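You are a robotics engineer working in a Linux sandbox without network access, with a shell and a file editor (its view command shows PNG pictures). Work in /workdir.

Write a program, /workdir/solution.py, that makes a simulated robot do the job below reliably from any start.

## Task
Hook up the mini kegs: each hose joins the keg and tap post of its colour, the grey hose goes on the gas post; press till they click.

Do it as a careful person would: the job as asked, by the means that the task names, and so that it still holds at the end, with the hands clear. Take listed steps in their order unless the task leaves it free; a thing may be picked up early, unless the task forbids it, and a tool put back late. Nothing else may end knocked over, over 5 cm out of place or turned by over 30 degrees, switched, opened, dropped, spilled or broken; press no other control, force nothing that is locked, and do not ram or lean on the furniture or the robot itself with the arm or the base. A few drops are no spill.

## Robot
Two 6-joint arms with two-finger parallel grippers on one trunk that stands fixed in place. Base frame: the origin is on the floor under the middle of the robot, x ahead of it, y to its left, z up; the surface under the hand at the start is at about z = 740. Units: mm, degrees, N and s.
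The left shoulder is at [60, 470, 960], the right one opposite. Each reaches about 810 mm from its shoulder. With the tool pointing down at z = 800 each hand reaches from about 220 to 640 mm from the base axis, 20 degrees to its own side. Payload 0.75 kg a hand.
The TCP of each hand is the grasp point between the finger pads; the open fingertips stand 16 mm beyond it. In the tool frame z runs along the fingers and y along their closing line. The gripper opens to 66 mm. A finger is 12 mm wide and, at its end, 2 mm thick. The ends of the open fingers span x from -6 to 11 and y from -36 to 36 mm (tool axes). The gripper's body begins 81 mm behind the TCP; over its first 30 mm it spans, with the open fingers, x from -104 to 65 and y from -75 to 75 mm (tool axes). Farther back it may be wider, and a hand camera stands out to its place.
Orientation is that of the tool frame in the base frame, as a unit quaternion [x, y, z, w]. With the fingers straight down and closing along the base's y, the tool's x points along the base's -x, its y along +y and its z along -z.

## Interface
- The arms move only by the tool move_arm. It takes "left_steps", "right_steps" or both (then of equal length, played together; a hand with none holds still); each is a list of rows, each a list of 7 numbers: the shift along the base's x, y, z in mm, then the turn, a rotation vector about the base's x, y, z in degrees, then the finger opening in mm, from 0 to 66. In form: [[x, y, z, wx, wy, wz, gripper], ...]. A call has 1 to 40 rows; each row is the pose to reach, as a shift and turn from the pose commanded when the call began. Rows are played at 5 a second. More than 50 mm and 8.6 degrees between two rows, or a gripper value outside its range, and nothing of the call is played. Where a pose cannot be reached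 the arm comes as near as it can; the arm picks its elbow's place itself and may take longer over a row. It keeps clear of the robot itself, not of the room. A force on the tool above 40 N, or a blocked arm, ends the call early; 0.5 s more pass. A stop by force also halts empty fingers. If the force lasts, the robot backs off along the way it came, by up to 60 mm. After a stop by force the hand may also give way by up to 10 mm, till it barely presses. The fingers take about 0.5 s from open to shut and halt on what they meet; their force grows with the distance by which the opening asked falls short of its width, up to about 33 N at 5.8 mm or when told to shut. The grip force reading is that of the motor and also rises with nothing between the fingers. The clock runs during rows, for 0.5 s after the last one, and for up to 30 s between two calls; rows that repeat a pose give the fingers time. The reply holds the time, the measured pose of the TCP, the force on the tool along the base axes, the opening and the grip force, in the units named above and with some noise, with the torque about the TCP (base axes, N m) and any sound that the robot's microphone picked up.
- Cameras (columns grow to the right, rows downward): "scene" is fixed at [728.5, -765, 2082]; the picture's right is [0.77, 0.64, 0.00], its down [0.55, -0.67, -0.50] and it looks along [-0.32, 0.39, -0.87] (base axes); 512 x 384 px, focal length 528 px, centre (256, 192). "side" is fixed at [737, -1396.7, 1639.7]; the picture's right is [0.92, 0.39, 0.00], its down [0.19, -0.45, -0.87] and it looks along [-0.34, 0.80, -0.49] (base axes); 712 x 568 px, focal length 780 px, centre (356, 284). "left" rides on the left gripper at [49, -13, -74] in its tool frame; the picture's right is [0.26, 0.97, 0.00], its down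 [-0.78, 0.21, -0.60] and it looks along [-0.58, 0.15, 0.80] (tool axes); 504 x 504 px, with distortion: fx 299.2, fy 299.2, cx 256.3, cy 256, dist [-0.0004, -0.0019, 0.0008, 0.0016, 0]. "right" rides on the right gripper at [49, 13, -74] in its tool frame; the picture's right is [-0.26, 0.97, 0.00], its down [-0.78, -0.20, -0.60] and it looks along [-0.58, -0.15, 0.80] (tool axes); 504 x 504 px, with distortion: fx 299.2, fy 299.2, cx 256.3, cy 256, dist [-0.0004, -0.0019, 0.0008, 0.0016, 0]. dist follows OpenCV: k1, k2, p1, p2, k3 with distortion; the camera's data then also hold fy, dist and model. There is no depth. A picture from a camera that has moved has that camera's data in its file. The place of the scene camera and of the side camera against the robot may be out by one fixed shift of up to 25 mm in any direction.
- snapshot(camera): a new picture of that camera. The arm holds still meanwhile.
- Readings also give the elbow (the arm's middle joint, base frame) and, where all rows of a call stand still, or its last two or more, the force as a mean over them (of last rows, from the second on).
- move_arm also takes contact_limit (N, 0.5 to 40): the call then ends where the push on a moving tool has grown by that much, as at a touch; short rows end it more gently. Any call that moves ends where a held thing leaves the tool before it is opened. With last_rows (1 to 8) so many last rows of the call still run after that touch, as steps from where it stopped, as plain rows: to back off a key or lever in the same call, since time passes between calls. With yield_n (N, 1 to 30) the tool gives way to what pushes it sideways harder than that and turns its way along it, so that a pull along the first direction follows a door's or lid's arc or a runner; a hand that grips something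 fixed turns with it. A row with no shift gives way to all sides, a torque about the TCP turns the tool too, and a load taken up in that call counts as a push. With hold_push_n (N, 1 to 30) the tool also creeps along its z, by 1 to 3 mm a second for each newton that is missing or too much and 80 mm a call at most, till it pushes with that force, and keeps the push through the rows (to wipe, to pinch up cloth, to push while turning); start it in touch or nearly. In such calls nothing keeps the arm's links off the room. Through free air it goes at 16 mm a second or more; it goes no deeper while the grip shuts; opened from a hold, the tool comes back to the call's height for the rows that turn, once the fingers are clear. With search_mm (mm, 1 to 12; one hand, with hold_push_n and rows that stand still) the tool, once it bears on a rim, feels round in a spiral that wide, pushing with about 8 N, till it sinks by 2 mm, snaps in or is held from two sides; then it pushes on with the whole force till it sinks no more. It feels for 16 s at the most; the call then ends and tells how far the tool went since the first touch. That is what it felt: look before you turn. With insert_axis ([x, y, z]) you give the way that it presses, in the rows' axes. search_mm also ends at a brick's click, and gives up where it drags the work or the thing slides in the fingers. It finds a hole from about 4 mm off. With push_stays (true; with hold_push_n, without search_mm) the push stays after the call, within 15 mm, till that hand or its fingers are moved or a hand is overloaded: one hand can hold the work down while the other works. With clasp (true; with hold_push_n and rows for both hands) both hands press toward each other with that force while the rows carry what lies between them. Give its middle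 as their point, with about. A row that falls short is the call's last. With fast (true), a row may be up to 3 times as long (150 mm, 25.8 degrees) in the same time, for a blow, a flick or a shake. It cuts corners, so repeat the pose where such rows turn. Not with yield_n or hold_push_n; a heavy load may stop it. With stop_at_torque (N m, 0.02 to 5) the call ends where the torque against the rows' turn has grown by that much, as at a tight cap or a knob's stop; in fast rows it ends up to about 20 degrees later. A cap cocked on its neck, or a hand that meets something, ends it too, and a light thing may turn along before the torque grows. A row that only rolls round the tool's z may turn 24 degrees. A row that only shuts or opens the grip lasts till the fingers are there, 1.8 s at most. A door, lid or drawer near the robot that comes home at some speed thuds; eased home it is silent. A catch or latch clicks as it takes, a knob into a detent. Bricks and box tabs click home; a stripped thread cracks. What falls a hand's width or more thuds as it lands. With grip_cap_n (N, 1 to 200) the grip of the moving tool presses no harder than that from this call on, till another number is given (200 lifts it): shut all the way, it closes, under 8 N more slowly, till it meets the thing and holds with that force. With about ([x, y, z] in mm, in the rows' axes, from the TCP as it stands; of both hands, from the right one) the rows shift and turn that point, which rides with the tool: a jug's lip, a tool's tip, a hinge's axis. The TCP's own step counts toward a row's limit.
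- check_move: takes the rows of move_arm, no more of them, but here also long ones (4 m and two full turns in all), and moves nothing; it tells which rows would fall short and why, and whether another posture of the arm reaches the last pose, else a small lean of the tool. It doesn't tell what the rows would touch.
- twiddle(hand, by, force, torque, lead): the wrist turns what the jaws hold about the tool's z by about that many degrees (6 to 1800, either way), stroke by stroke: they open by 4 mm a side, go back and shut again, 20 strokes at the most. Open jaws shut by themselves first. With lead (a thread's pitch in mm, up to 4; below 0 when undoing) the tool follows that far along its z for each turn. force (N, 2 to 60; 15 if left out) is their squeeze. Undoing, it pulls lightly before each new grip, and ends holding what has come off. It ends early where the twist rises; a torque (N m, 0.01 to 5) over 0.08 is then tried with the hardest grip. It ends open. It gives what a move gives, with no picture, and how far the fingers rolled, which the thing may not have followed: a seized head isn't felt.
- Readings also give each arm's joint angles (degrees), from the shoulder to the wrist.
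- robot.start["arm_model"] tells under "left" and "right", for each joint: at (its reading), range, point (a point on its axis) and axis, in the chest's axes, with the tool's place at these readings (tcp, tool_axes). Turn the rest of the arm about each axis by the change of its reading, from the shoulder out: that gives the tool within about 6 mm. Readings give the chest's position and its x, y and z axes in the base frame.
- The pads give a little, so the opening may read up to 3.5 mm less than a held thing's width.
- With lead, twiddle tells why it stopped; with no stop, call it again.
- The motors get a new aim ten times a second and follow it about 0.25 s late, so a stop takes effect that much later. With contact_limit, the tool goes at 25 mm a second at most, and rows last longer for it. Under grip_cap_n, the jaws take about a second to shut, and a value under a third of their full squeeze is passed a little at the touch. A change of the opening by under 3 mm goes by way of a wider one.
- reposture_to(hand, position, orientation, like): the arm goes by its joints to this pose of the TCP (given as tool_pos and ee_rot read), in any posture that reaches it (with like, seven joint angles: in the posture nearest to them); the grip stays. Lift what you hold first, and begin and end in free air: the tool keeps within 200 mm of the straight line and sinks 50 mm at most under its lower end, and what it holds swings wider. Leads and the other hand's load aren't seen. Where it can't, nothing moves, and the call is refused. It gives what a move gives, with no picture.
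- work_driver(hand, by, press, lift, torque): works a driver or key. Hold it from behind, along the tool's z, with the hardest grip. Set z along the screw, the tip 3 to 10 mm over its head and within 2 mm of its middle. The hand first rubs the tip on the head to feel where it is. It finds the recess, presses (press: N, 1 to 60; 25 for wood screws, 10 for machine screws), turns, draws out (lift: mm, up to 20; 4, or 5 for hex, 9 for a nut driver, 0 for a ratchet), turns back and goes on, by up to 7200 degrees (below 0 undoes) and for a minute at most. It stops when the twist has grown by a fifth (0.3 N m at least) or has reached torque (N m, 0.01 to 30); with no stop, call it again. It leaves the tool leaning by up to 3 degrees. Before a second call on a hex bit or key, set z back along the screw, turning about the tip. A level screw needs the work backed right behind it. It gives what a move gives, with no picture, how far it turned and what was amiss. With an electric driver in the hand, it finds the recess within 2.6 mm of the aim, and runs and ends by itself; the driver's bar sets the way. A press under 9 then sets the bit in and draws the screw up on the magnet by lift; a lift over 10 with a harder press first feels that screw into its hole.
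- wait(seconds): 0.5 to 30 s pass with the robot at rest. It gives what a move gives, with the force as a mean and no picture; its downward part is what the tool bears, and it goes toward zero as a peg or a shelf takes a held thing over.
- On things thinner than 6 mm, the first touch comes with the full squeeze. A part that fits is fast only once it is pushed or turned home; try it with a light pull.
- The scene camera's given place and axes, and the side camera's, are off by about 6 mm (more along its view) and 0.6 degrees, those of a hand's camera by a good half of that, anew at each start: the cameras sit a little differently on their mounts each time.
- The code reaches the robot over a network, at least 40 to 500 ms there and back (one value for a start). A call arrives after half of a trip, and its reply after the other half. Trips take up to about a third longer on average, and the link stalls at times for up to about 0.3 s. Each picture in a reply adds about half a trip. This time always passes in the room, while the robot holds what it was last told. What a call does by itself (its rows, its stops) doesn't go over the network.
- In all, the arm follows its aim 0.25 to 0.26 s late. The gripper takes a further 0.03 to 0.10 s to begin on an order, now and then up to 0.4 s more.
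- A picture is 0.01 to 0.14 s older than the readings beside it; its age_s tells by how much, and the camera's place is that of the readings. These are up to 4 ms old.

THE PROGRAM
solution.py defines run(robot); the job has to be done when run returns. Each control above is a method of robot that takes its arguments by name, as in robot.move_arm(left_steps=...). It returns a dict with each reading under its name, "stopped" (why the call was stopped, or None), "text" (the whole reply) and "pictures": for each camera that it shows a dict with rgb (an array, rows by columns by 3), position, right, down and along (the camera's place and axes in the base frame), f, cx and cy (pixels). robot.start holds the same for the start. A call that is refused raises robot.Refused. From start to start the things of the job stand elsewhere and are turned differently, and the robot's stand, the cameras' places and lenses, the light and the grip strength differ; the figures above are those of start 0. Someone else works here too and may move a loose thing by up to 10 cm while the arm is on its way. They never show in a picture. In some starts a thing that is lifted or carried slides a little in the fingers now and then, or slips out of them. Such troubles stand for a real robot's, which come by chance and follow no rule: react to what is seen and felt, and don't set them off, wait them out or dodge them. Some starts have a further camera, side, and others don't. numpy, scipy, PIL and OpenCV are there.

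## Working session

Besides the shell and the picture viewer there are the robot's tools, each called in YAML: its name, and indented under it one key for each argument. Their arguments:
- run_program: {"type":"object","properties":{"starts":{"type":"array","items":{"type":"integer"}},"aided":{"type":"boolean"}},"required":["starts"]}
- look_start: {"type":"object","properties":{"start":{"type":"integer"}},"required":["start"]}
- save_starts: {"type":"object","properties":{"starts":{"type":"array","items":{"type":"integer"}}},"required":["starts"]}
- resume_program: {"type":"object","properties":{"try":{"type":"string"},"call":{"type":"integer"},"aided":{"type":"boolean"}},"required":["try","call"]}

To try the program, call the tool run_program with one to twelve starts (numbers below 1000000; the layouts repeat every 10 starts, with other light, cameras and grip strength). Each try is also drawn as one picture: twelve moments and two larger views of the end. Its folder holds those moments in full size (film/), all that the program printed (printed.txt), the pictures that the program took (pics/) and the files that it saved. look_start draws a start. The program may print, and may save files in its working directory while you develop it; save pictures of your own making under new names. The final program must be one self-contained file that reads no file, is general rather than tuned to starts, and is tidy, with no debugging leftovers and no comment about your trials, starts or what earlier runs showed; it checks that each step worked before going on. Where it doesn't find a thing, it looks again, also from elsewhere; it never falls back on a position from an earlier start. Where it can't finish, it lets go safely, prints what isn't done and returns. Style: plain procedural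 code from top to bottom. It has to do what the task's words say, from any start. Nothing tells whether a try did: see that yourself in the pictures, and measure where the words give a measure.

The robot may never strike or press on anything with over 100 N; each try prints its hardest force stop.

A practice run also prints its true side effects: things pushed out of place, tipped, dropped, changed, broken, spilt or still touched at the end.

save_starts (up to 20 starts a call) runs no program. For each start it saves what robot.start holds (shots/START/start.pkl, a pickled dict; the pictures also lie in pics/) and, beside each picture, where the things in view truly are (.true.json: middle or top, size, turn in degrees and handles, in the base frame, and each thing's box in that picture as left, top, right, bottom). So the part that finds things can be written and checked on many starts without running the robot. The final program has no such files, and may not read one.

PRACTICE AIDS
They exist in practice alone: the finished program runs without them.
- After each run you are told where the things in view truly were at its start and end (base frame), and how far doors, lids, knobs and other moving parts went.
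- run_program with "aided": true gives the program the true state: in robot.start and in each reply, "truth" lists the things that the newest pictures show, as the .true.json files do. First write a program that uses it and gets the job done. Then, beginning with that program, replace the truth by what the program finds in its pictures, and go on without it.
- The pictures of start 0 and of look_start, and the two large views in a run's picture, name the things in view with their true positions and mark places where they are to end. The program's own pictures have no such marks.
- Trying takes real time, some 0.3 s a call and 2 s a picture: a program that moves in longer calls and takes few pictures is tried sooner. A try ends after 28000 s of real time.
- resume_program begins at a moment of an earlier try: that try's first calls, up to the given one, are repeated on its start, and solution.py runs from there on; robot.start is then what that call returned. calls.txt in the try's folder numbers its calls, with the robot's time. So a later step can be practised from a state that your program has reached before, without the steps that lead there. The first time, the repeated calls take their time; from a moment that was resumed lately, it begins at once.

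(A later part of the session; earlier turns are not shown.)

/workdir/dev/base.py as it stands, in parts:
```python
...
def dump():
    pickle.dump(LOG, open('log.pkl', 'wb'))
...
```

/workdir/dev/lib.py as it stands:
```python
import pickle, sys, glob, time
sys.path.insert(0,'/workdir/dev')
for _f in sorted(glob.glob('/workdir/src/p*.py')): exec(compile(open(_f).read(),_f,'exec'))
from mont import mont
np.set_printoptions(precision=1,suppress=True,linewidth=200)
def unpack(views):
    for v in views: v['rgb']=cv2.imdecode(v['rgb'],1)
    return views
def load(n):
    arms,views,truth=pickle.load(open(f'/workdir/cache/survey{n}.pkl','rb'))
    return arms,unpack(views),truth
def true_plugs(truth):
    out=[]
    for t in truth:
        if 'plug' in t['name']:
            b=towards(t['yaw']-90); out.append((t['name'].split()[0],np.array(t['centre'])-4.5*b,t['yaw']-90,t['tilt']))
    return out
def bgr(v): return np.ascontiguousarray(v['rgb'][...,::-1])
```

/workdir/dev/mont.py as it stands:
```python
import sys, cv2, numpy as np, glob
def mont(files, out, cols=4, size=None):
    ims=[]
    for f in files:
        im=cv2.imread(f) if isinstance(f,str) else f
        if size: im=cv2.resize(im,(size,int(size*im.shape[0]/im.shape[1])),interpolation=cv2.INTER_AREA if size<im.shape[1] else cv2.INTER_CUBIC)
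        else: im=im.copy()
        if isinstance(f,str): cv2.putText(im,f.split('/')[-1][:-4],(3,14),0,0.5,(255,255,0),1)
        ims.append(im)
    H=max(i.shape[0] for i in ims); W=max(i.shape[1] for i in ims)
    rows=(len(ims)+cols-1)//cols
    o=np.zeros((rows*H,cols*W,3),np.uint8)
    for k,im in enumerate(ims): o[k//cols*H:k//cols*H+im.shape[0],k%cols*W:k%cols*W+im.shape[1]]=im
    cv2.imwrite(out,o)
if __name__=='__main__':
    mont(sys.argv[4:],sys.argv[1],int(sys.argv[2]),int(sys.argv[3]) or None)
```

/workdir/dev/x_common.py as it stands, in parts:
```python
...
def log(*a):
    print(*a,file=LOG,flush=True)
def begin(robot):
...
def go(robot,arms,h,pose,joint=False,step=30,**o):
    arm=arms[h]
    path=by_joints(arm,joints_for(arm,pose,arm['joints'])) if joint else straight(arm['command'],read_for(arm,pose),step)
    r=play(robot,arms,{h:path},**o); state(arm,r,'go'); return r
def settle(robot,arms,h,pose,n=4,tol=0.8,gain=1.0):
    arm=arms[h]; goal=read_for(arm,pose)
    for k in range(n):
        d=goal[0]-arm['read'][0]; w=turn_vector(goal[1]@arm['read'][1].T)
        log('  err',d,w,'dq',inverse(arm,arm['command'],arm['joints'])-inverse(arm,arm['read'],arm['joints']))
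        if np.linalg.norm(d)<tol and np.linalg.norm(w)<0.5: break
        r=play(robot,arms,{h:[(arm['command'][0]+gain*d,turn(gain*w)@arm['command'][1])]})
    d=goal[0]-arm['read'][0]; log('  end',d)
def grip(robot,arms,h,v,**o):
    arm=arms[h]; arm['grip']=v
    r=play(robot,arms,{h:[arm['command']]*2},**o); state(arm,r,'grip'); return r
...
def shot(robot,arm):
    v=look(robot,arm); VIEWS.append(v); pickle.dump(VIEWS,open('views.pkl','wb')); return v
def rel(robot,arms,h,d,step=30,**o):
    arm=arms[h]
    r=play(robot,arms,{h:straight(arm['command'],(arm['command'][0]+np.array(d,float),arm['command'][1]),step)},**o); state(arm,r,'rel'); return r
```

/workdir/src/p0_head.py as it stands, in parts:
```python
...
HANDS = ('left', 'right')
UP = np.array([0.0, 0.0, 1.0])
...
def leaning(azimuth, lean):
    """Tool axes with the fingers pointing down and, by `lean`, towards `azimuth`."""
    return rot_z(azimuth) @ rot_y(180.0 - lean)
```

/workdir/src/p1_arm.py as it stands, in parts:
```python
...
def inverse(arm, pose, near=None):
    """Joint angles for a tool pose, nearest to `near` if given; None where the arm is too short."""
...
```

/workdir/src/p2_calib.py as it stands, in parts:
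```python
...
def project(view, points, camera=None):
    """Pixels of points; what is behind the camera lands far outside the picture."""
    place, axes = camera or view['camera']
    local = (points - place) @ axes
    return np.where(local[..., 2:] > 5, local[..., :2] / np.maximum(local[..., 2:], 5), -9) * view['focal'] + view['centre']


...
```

View /workdir/v/a.png

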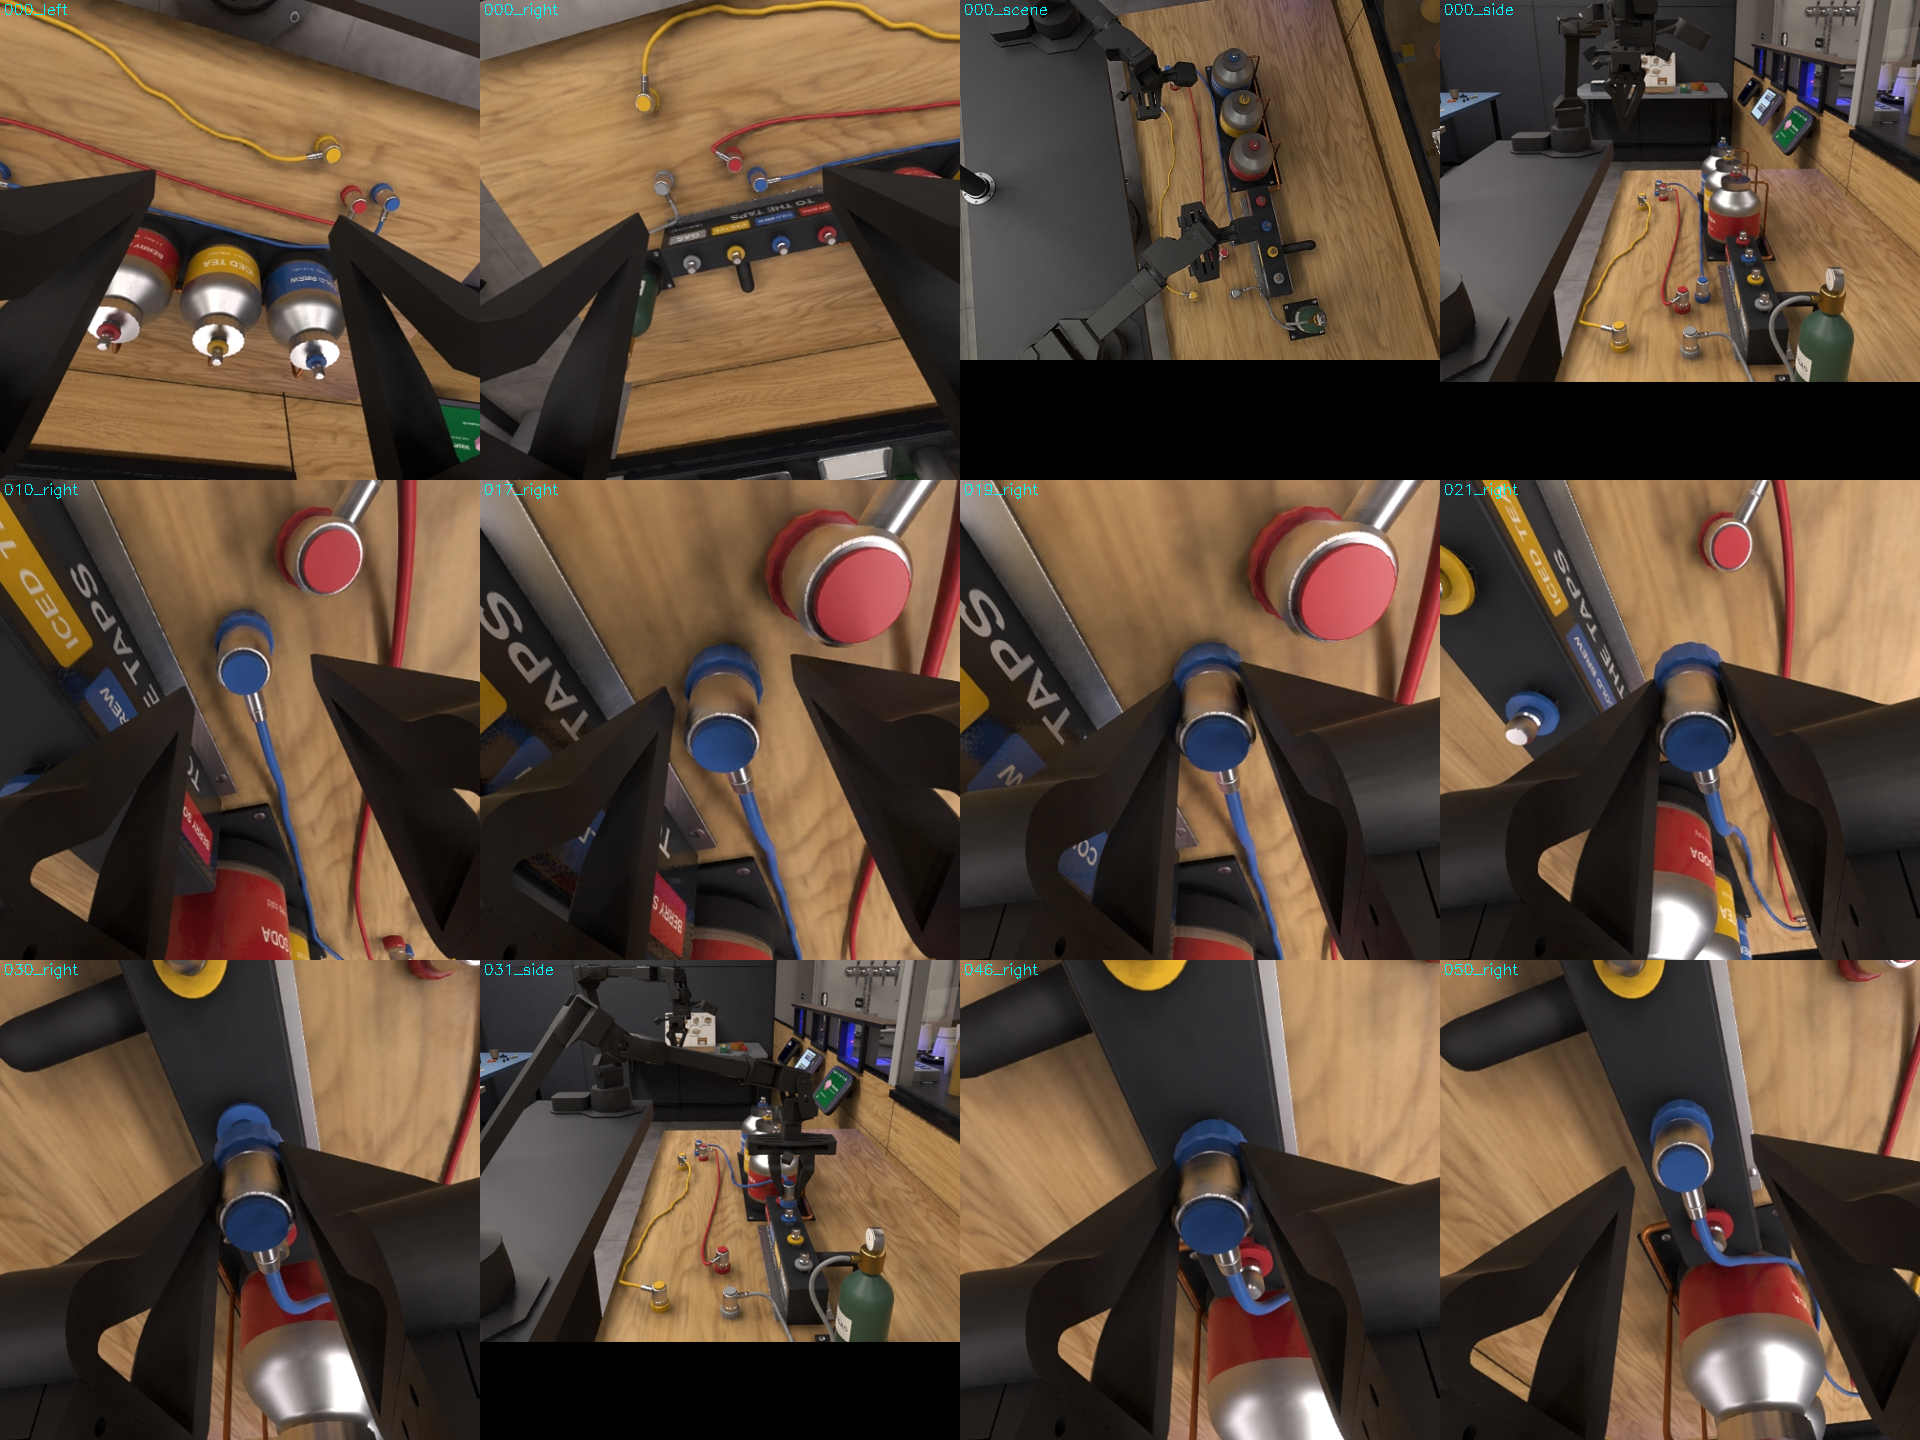

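```bash
cd /workdir/runs/009_start5; ls; sed -n 38,50p calls.txt | cut -c1-400; grep -il "click\|sound\|heard" * 2>/dev/null; cat pics/046_right.json | head -c 1500
```

```text
calls.txt
dbg.txt
film
film.png
pics
printed.txt
solution.py
views.pkl
38 43.2 s move_arm
39 43.6 s snapshot
40 45.2 s move_arm
41 46.6 s move_arm
42 47.1 s snapshot
solution.py
{"position": [516.4, -282.0, 926.4], "right": [-0.9532, 0.2891, -0.0884], "down": [0.1904, 0.8013, 0.5673], "along": [0.2348, 0.5239, -0.8188], "f": 299.2, "cx": 256.3, "cy": 256.0, "fy": 299.2, "dist": [-0.0004, -0.0019, 0.0008, 0.0016, 0], "model": "radial", "age_s": 0.041}
```

```bash
cd /workdir; cat >> dev/x_common.py <<'E'
DATA=[]
def spy(robot,arms):
    inner=robot.move_arm
    def move_arm(**k):
        r=inner(**k)
        ex=[l for l in r['text'].splitlines() if not l.startswith(('left','right','clock','chest'))]
        if ex: log('   EXTRA',ex,[x for x in r if not x.startswith(('left','right','clock','chest'))])
        return r
    robot.move_arm=move_arm
_state=state
def state(arm,r,tag):
    _state(arm,r,tag); h=arm['hand']
    if not r['stopped']:
        DATA.append((h,arm['joints'],inverse(arm,arm['command'],arm['joints']),inverse(arm,arm['read'],arm['joints']),arm['force'],r[h+'_torque'])); pickle.dump(DATA,open('data.pkl','wb'))
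E
cat > dev/x1.py <<'E'
def run(robot):
    arms,posts,plugs=begin(robot); spy(robot,arms)
    h='left'; arm=arms[h]
    pl=max([p for p in plugs if p['colour']=='yellow'],key=lambda p:p['place'][1])
    R=leaning(pl['barb'],35); T=pl['place']+30*UP
    go(robot,arms,h,(T+200*UP,R),True)
    arm['grip']=45
    go(robot,arms,h,(T+45*UP,R)); settle(robot,arms,h,(T+45*UP,R),2); shot(robot,arm)
    rel(robot,arms,h,[0,0,-45],15); settle(robot,arms,h,(T,R),2); shot(robot,arm)
    r=grip(robot,arms,h,0); shot(robot,arm)
    rel(robot,arms,h,[0,0,100]); 
    R=leaning(-45,35)
    P=posts['keg','yellow']+(30+20+8)*UP
    go(robot,arms,h,(P+[-110,-50,20],R)); robot.snapshot(camera='side')
    go(robot,arms,h,(P+[0,0,20],R)); go(robot,arms,h,(P,R)); settle(robot,arms,h,(P,R)); shot(robot,arm)
    robot.snapshot(camera='side')
    for d in ([5,0,0],[0,5,0],[-5,0,0],[0,-5,0],[3,0,0],[0,3,0],[-3,0,0],[0,-3,0]):
        log('OFFSET',d)
        go(robot,arms,h,(P+d+8*UP,R)); settle(robot,arms,h,(P+d,R),3)
        rel(robot,arms,h,[0,0,-20],10); rel(robot,arms,h,[0,0,-12],6); shot(robot,arm)
        rel(robot,arms,h,[0,0,45],15)
    go(robot,arms,h,(P+8*UP,R)); settle(robot,arms,h,(P,R),3); shot(robot,arm)
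    for k in range(12):
        r=rel(robot,arms,h,[0,0,-6])
        if r['stopped'] or arm['force'][2]>33: break
    shot(robot,arm)
    for k in range(9):
        r=rel(robot,arms,h,[0,0,10])
    shot(robot,arm)
    arm['command']=arm['read']; rel(robot,arms,h,[0,0,0])
    grip(robot,arms,h,45)
    rel(robot,arms,h,[-30,30,60]); shot(robot,arm); robot.snapshot(camera='side')
E
cat src/p0_head.py src/p1_arm.py src/p2_calib.py src/p3_find.py dev/x_common.py dev/x1.py > solution.py
```

```text
(no output)
```

run_program:
  starts: [5]
  aided: true

```text
start 5: the program ran to its end; ended at 128 s after 119 calls; force stops 0; side effects: none; picture: runs/010_start5/film.png
truly, at the start (base frame, mm): yellow hose middle [280.0, -115.0, 749.0]; yellow hose plug middle [311.0, 178.0, 762.0], turned 25.0 degrees; yellow hose plug middle [304.0, -378.0, 762.0], turned -109.0 degrees; red hose middle [395.0, -34.0, 751.0]; red hose plug middle [371.0, 247.0, 762.0], turned 90.0 degrees; red hose plug middle [408.0, -287.0, 762.0], turned -42.0 degrees; blue hose middle [455.0, 59.0, 753.0]; blue hose plug middle [358.0, 290.0, 762.0], turned 101.0 degrees; blue hose plug middle [450.0, -248.0, 762.0], turned 178.0 degrees; grey gas hose middle [519.0, -472.0, 801.0]; grey hose plug middle [425.0, -394.0, 762.0], turned 100.0 degrees
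truly, at the end (base frame, mm): yellow hose middle [412.0, -114.0, 792.0]; yellow hose plug middle [549.0, 104.0, 930.0], turned -6.0 degrees; yellow hose plug middle [308.0, -373.0, 762.0], turned -161.0 degrees; red hose middle [395.0, -34.0, 751.0]; red hose plug middle [371.0, 247.0, 762.0], turned 90.0 degrees; red hose plug middle [408.0, -287.0, 762.0], turned -42.0 degrees; blue hose middle [455.0, 59.0, 753.0]; blue hose plug middle [358.0, 290.0, 762.0], turned 101.0 degrees; blue hose plug middle [450.0, -248.0, 762.0], turned 178.0 degrees; grey gas hose middle [519.0, -472.0, 801.0]; grey hose plug middle [425.0, -394.0, 762.0], turned 100.0 degrees
```

```bash
cd /workdir/runs/010_start5; grep -v "  err" dbg.txt | cut -c1-170; python3 ../../dev/mont.py /workdir/v/a.png 5 390 $(ls pics/*.png | grep -v 000_)
```

```text
go t3.7 true [304.5 182.5 971.8] cmd-read [ 2.9 -0.4 -0.7] [-0.3 -1.8  1. ] F [ 5.6 -5.5  0.3] open 65.7 grip 0.0 None
go t5.8 true [304.2 183.2 825.7] cmd-read [ 2.8 -0.9 -9.9] [ 0.4 -0.4  1.1] F [ 0.9 -0.1  1.1] open 45.1 grip 0.0 None
  end [ 0.7 -1.4  2.6]
rel t9.8 true [307.9 186.2 767.6] cmd-read [ 3.8 -5.4 -6.1] [-0.1 -0.8  0.7] F [-2.6  2.2  4.1] open 45.1 grip 0.1 None
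  end [-0.1 -0.3  1.8]
grip t14.0 true [308.1 181.9 769.1] cmd-read [ 4.1 -4.9 -2. ] [-0.3 -1.6  0.5] F [-1.8  1.8  0.2] open 28.0 grip 22.9 None
rel t16.0 true [303.9 181.9 862.7] cmd-read [ 4.3 -5.1  4. ] [-0.4 -2.1 -0.2] F [ 0.1 -1.5 -5.8] open 28.0 grip 23.0 None
go t18.5 true [420.8  42.  990.8] cmd-read [ 2.5 -3.4  3.8] [-0.  -1.   0.5] F [-5.   7.6 -2. ] open 28.0 grip 22.8 None
go t20.8 true [530.1  89.7 991.3] cmd-read [ 3.2 -1.1  3.3] [-0.2 -1.1  0.8] F [-9.3  7.  -2.7] open 28.0 grip 23.1 None
go t21.8 true [531.8  88.3 976.2] cmd-read [ 1.5  0.3 -1.7] [ 0.1 -1.   0.5] F [-0.7 -0.5  2.9] open 28.0 grip 23.3 None
  end [1.2 0.1 3. ]
OFFSET [5, 0, 0]
go t28.0 true [533.2  88.3 978.8] cmd-read [5.1 0.4 3.8] [ 0.  -1.   0.8] F [-10.5   6.2  -3.1] open 28.0 grip 22.6 None
  end [-2.4 -1.2  0.6]
rel t32.3 true [541.7  88.5 964.2] cmd-read [ 0.3 -0.7 -7.5] [ 0.8 -0.2  0.6] F [ 1.3 -2.   5.9] open 28.0 grip 23.5 None
rel t33.5 true [537.6  81.9 956.1] cmd-read [  4.5   6.  -11.4] [ 1.1 -0.1  1.1] F [-1.1 -0.3  9.4] open 23.2 grip 22.9 None
rel t35.4 true [536.9  86.6 972.1] cmd-read [ 4.7  0.9 17.7] [-0.8 -2.3  1. ] F [-2.2  1.  -5.3] open 23.1 grip 23.4 None
OFFSET [0, 5, 0]
go t36.5 true [532.3  91.1 971.9] cmd-read [ 1.   2.5 10.7] [-0.3 -1.8  0.9] F [10.8 -8.3  2.2] open 23.1 grip 23.1 None
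  end [ 0.3 -0.9  2.7]
rel t40.8 true [535.3  93.5 970.8] cmd-read [ 1.1  3.1 -0. ] [ 0.5 -0.9  0.8] F [ 6.6 -6.6  5.9] open 23.1 grip 23.4 None
rel t42.0 true [537.   92.1 970.1] cmd-read [ -0.3   4.6 -11.3] [1.5 0.2 0.7] F [ 5.7 -5.  11.8] open 23.2 grip 23.3 None
rel t43.9 true [532.4  94.9 984.8] cmd-read [ 3.7  1.3 19.1] [-0.7 -2.3  1.2] F [-1.1  0.9 -5.9] open 23.1 grip 23.2 None
OFFSET [-5, 0, 0]
go t44.9 true [528.3  91.6 982.7] cmd-read [ 0.1 -3.  -0.1] [ 0.2 -0.8  0.5] F [ 0.4 -0.8  2.3] open 23.1 grip 23.1 None
  end [1.1 0.6 1.4]
rel t49.2 true [530.4  84.7 969.2] cmd-read [ -0.1   3.1 -15.7] [1.5 0.3 0.9] F [ 2.1 -3.1 13.6] open 23.2 grip 22.7 None
rel t50.4 true [531.4  83.4 968.6] cmd-read [ -1.    4.5 -27.1] [2.2 1.2 0.9] F [ 0.2 -0.1 20.4] open 23.2 grip 22.8 None
rel t52.3 true [525.   87.8 977.3] cmd-read [ 4.8 -0.4  9.4] [-0.4 -2.   1. ] F [-5.7  4.5 -4.1] open 23.2 grip 22.8 None
OFFSET [0, -5, 0]
go t53.4 true [528.7  85.1 979. ] cmd-read [ 4.6 -1.4  3.7] [-0.  -1.2  0.7] F [-10.1   6.8  -2.7] open 23.2 grip 22.9 None
  end [0.  0.5 2.3]
rel t57.9 true [535.8  81.2 968.5] cmd-read [ -0.1   1.4 -12.9] [1.2 0.1 0.9] F [ 1.6 -1.8 12.3] open 23.2 grip 23.4 None
rel t59.1 true [536.9  80.  968.5] cmd-read [ -1.    2.7 -25. ] [2.2 1.  0.7] F [-0.6  0.9 17.6] open 23.2 grip 22.8 None
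rel t61.1 true [530.3  84.2 976.3] cmd-read [ 5.  -1.9 12.4] [-0.3 -2.   1. ] F [-5.6  4.3 -3.5] open 23.2 grip 22.8 None
OFFSET [3, 0, 0]
go t62.1 true [532.3  88.7 975.8] cmd-read [ 4.  -0.1  6.8] [-0.  -1.5  0.9] F [-1.7 -0.5 -2.6] open 23.3 grip 23.4 None
  end [-0.5 -0.3  0. ]
rel t66.5 true [537.9  88.7 967.5] cmd-read [  0.5  -1.3 -10.2] [ 1.1 -0.4  0.6] F [ 1.4 -0.5 12.6] open 23.4 grip 23.0 None
rel t67.7 true [539.7  87.1 966.9] cmd-read [ -1.1   0.5 -21.7] [1.9 0.9 0.5] F [-1.   0.8 16. ] open 23.4 grip 23.1 None
rel t69.6 true [534.2  88.5 978.7] cmd-read [ 3.9 -1.4 11.6] [-0.1 -1.8  0.8] F [-4.7  2.6 -4.9] open 23.0 grip 23.1 None
OFFSET [0, 3, 0]
go t70.7 true [532.  90. 975.] cmd-read [1.4 1.6 7.6] [ 0.  -1.4  0.7] F [ 7.  -5.8  0.1] open 23.1 grip 22.8 None
  end [1.3 0.1 2.7]
rel t75.0 true [534.7  91.3 968.1] cmd-read [2.2 1.5 7.7] [-0.1 -1.6  0.9] F [ 7.9 -6.9  3.9] open 23.1 grip 23.1 None
rel t76.2 true [535.8  90.7 967.2] cmd-read [ 1.3  2.2 -3.4] [ 0.7 -0.8  0.7] F [ 5.9 -5.4  8.1] open 23.1 grip 23.2 None
rel t78.2 true [532.5  92.  984. ] cmd-read [ 4.1  0.4 24.9] [-1.  -2.9  0.9] F [ 2.8 -1.8 -6.5] open 23.1 grip 22.8 None
OFFSET [-3, 0, 0]
go t79.2 true [530.1  90.6 983.4] cmd-read [ 0.3 -1.9 -0.9] [ 0.2 -0.8  0.2] F [-2.1  1.5  0.6] open 23.1 grip 23.0 None
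  end [1.2 0.5 2.4]
rel t83.6 true [531.1  87.6 966.4] cmd-read [  1.7   2.7 -12.4] [ 1.3 -0.1  0.9] F [-0.1 -0.3 13.2] open 23.1 grip 23.7 None
rel t84.8 true [531.7  87.1 965.8] cmd-read [  1.2   3.3 -23.8] [2.1 0.7 0.7] F [-2.9  2.8 18.9] open 23.2 grip 22.9 None
rel t86.9 true [527.8  89.2 976.7] cmd-read [ 4.6  0.7 10.4] [-0.  -1.9  1.1] F [-4.7  4.1 -3.4] open 23.1 grip 23.5 None
OFFSET [0, -3, 0]
go t87.9 true [528.8  85.7 978.7] cmd-read [ 4.5 -0.   3.9] [-0.1 -1.1  0.9] F [-8.8  6.8 -3.4] open 23.1 grip 23.1 None
  end [-1.3 -1.   1.9]
rel t92.3 true [535.9  86.1 967. ] cmd-read [ -0.2  -0.4 -12.6] [ 1.1 -0.1  0.5] F [-0.5  0.6 12.9] open 23.2 grip 22.7 None
rel t93.5 true [537.3  84.8 966.2] cmd-read [ -1.4   1.  -23.9] [1.9 0.8 0.6] F [-1.7  2.5 17.2] open 23.2 grip 23.5 None
rel t95.4 true [530.7  85.6 978.6] cmd-read [ 4.6 -0.2  8.9] [-0.2 -1.6  0.9] F [-5.6  4.8 -4.3] open 23.3 grip 23.0 None
go t96.4 true [530.5  85.9 977.8] cmd-read [2.9 2.8 4.8] [ 0.2 -1.2  1. ] F [ 4.3 -3.4  0.4] open 23.3 grip 23.0 None
  end [-0.1 -0.2  2.6]
rel t101.2 true [534.5  88.3 971.4] cmd-read [4.3 4.7 6.7] [-0.  -1.8  1.3] F [ 5.6 -5.5  2.1] open 23.3 grip 23.1 None
rel t102.2 true [535.   88.9 968.8] cmd-read [3.9 4.2 3.3] [ 0.1 -1.5  1.2] F [ 4.8 -3.9  1.1] open 23.3 grip 23.4 None
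rel t103.2 true [535.7  88.5 966.9] cmd-read [ 3.3  4.7 -0.8] [ 0.5 -1.   1.1] F [ 5.  -5.1  8.1] open 23.3 grip 23.1 None
rel t104.2 true [536.1  88.3 966.5] cmd-read [ 3.   4.9 -6.4] [ 1.1 -0.5  1.1] F [ 2.2 -3.6 10.7] open 23.3 grip 22.8 None
rel t105.3 true [536.5  88.  966.4] cmd-read [  2.6   5.3 -12.3] [ 1.4 -0.2  1.1] F [ 0.2 -1.1 13.4] open 23.4 grip 22.5 None
rel t106.3 true [536.8  87.8 966.3] cmd-read [  2.4   5.5 -18.2] [1.8 0.3 1. ] F [-0.9 -0.6 15.6] open 23.4 grip 23.7 None
rel t107.3 true [537.2  87.6 966.2] cmd-read [  2.1   5.8 -24.1] [2.3 0.8 0.9] F [-2.2  0.9 17.7] open 23.4 grip 23.1 None
rel t108.4 true [538.2  87.1 965.7] cmd-read [  1.2   6.4 -29.7] [2.7 1.3 0.8] F [-1.3  0.6 20.9] open 23.2 grip 23.6 None
rel t109.4 true [539.4  86.3 965.4] cmd-read [  0.1   7.3 -35.4] [3.1 1.7 0.8] F [-1.6 -0.9 22.8] open 23.7 grip 23.0 None
rel t110.4 true [540.3  85.7 964.9] cmd-read [ -0.7   8.  -40.9] [3.6 2.3 0.8] F [-2.6  1.1 23.3] open 23.7 grip 22.5 None
rel t111.5 true [541.4  84.9 964.2] cmd-read [ -1.7   8.8 -46.3] [4.  2.7 0.7] F [-3.4  0.6 26. ] open 23.7 grip 22.9 None
rel t112.6 true [542.5  83.9 963.6] cmd-read [ -2.8   9.9 -51.7] [4.5 3.4 0.8] F [-4.3  1.4 29.8] open 23.2 grip 23.2 None
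rel t114.1 true [542.5  84.3 964. ] cmd-read [ -2.8   9.5 -42.1] [4.2 3.1 0.8] F [-5.1  1.5 18.5] open 23.2 grip 23.1 None
rel t115.1 true [542.   84.9 964.1] cmd-read [ -2.4   8.8 -32.1] [3.7 2.4 0.9] F [-0.7 -1.1 14.9] open 23.1 grip 23.4 None
rel t116.2 true [540.2  86.7 964.1] cmd-read [ -0.8   6.8 -22.1] [2.8 1.5 1. ] F [ 2.3 -2.2 11.7] open 23.1 grip 23.0 None
rel t117.2 true [538.1  89.3 964. ] cmd-read [  1.1   4.1 -11.9] [1.9 0.4 1. ] F [-1.1  0.3  6. ] open 23.2 grip 23.0 None
rel t118.2 true [535.4  91.5 963.8] cmd-read [ 3.7  1.7 -1.7] [ 0.9 -0.7  1.1] F [-6.1  3.9 -0.3] open 23.2 grip 22.5 None
rel t119.3 true [534.5  91.9 968. ] cmd-read [4.4 1.2 4.2] [ 0.3 -1.5  1.2] F [-6.8  5.1 -4. ] open 23.1 grip 23.0 None
rel t120.3 true [534.2  92.  972.4] cmd-read [4.6 1.  9.8] [-0.  -1.9  1.1] F [-4.9  3.1 -5.2] open 23.1 grip 22.5 None
rel t121.3 true [534.3  91.8 978.3] cmd-read [ 4.4  1.1 13.9] [-0.3 -2.2  1.1] F [-2.9  2.7 -5.5] open 23.1 grip 22.5 None
rel t122.4 true [534.2  91.4 985.2] cmd-read [ 4.4  1.4 17. ] [-0.6 -2.5  1.1] F [-0.6  1.  -5. ] open 23.1 grip 23.4 None
rel t124.0 true [534.5  91.6 985.9] cmd-read [-0.3 -0.2 -0.7] [0.1 0.1 0. ] F [-1.   0.8 -4.5] open 23.1 grip 22.9 None
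grip t125.4 true [535.   92.5 986.2] cmd-read [-0.8 -1.1 -1. ] [-0.2  0.4 -0.1] F [ 1.9 -1.3 -2.4] open 45.5 grip 0.1 None
rel t126.8 true [ 509.9  119.2 1051. ] cmd-read [-6.   1.4 -5.5] [ 0.3  1.  -0.4] F [ 9.9 -7.1  1.1] open 45.5 grip 0.0 None
```

View /workdir/v/a.png

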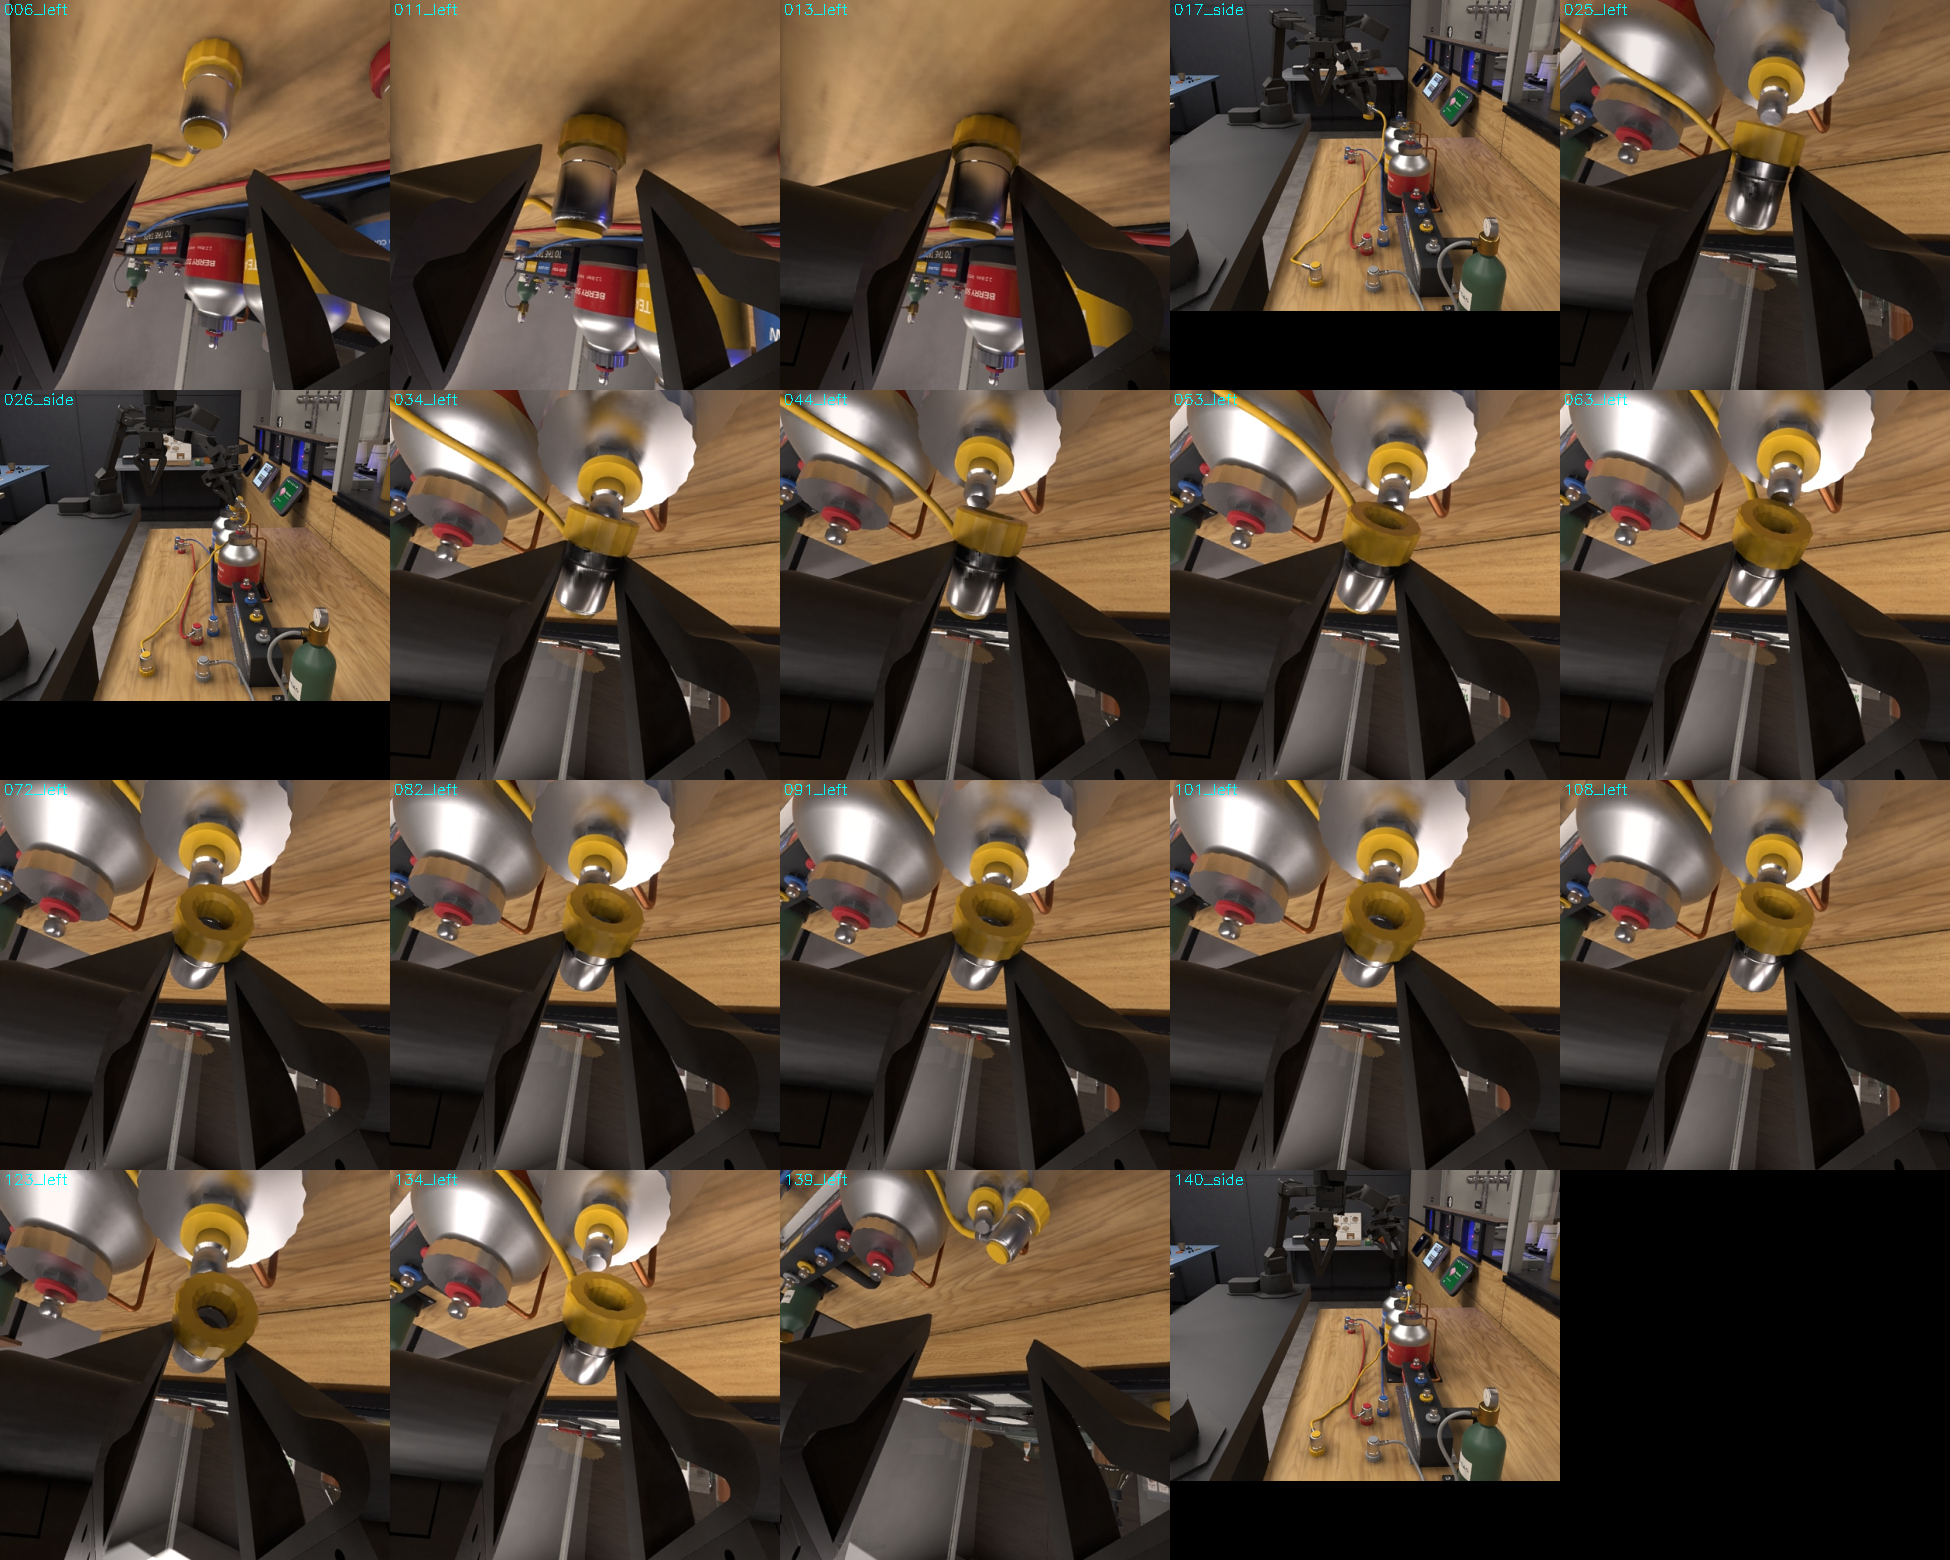

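```bash
cd /workdir; cat > dev/t3.py <<'E'
exec(open('/workdir/dev/lib.py').read())
ims=[];store={}
for n in range(10):
    arms,views,truth=load(n)
    for h in HANDS:
        vs=[v for v in views if v['hand']==h]
        st=np.array([v['rgb'].max(2) for v in vs])
        m=np.percentile(st,70,axis=0).astype(np.uint8)
        store[n,h]=m
        v=vs[0]
        im=cv2.cvtColor(cv2.resize(m,None,fx=3,fy=3,interpolation=cv2.INTER_CUBIC),cv2.COLOR_GRAY2BGR)
        for s in (-1,1):
            c=project(v,np.array([(x,s*(33+y),16) for x in (-6,6) for y in (0,2)])@v['tool'][1].T+v['tool'][0])
            for p in c: cv2.circle(im,tuple(((p+0.5)*3).astype(int)),3,(0,0,255),-1)
        if n in (0,1,5,8): ims.append(im[420:900,330:1230])
        print(n,h,arms[h]['mount'][0],arms[h]['error'][9:],arms[h]['error'][6:9],vs[0]['focal'],vs[0]['centre'],[v['opening'] for v in vs[:3]])
mont(ims,'v/a.png',2)
E
python3 dev/t3.py
```

```text
0 left [ 49.8 -13.4 -74.6] [ 3.6  0.5 -1.7] [-0. -0.  0.] [299.2 299.2] [256.3 256. ] [65.8, 65.8, 65.8]
0 right [ 48.   13.6 -74.1] [-3.3 -2.3  0.5] [ 0.2 -0.2 -0.1] [299.2 299.2] [256.3 256. ] [66.1, 66.1, 66.1]
1 left [ 49.9 -12.7 -74.8] [-5.5 -0.7  5.1] [-0.4 -0.2 -0. ] [299.2 299.2] [256.3 256. ] [65.9, 65.9, 65.9]
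1 right [ 46.9  13.1 -73.1] [ 3.2  2.9 -9.2] [ 0.2 -0.1 -0.1] [299.2 299.2] [256.3 256. ] [66.0, 66.0, 66.0]
2 left [ 48.4 -11.7 -75.3] [ 1.2  0.1 -1.2] [-0.2  0.2 -0. ] [299.2 299.2] [256.3 256. ] [65.9, 65.9, 65.9]
2 right [ 48.1  12.3 -74.1] [-0.8 -0.5 -0.6] [ 0.2 -0.  -0.2] [299.2 299.2] [256.3 256. ] [66.0, 66.0, 66.0]
3 left [ 49.4 -13.4 -75. ] [-4.9  0.9  5.8] [-0.   0.1 -0. ] [299.2 299.2] [256.3 256. ] [65.9, 65.9, 65.9]
3 right [ 48.1  13.6 -73.9] [ 0.1  0.3 -2.2] [ 0.5 -0.1 -0. ] [299.2 299.2] [256.3 256. ] [66.1, 66.1, 66.1]
4 left [ 48.6 -11.9 -74.3] [-2.  -0.1  0.2] [-0.1 -0.  -0. ] [299.2 299.2] [256.3 256. ] [66.3, 66.3, 66.3]
4 right [ 48.   12.1 -74.2] [ 1.2 -4.5 -1.5] [ 0.1 -0.   0.1] [299.2 299.2] [256.3 256. ] [66.1, 66.1, 66.1]
5 left [ 47.8 -12.2 -74.5] [ 3.3 -0.   0.4] [ 0.2 -0.1  0.1] [299.2 299.2] [256.3 256. ] [65.7, 65.7, 65.7]
5 right [ 48.5  12.3 -74.1] [ 4.4 -2.5 -0.8] [-0.3 -0.3  0. ] [299.2 299.2] [256.3 256. ] [65.9, 65.9, 65.9]
6 left [ 49.8 -12.8 -74.8] [-2.6 -6.3  0.8] [0.  0.  0.1] [299.2 299.2] [256.3 256. ] [65.9, 65.9, 65.9]
6 right [ 48.1  13.  -74.4] [ 1.6 -1.  -3.1] [-0. -0.  0.] [299.2 299.2] [256.3 256. ] [65.8, 65.8, 65.8]
7 left [ 48.8 -13.9 -74.6] [ 3.1 -0.8 -4. ] [-0.3 -0.3 -0. ] [299.2 299.2] [256.3 256. ] [65.8, 65.8, 65.8]
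7 right [ 48.6  13.3 -74.2] [ 1.6 -1.3 -0.5] [ 0.5 -0.6  0.1] [299.2 299.2] [256.3 256. ] [66.3, 66.3, 66.3]
8 left [ 47.6 -12.2 -74.8] [ 4.4 -3.5  3.3] [ 0.  -0.2 -0. ] [299.2 299.2] [256.3 256. ] [65.9, 65.9, 65.9]
8 right [ 48.8  12.2 -74.4] [-1.2  2.4 -3.9] [-0.4  0.1 -0. ] [299.2 299.2] [256.3 256. ] [65.7, 65.7, 65.7]
9 left [ 49.6 -13.3 -74.8] [ 4.6 -0.6 -1.8] [ 0.3  0.1 -0. ] [299.2 299.2] [256.3 256. ] [66.2, 66.2, 66.2]
9 right [ 47.9  13.2 -73.9] [ 3.3 -0.4 -3.8] [-0.2  0.3  0.1] [299.2 299.2] [256.3 256. ] [66.0, 66.0, 66.0]
```

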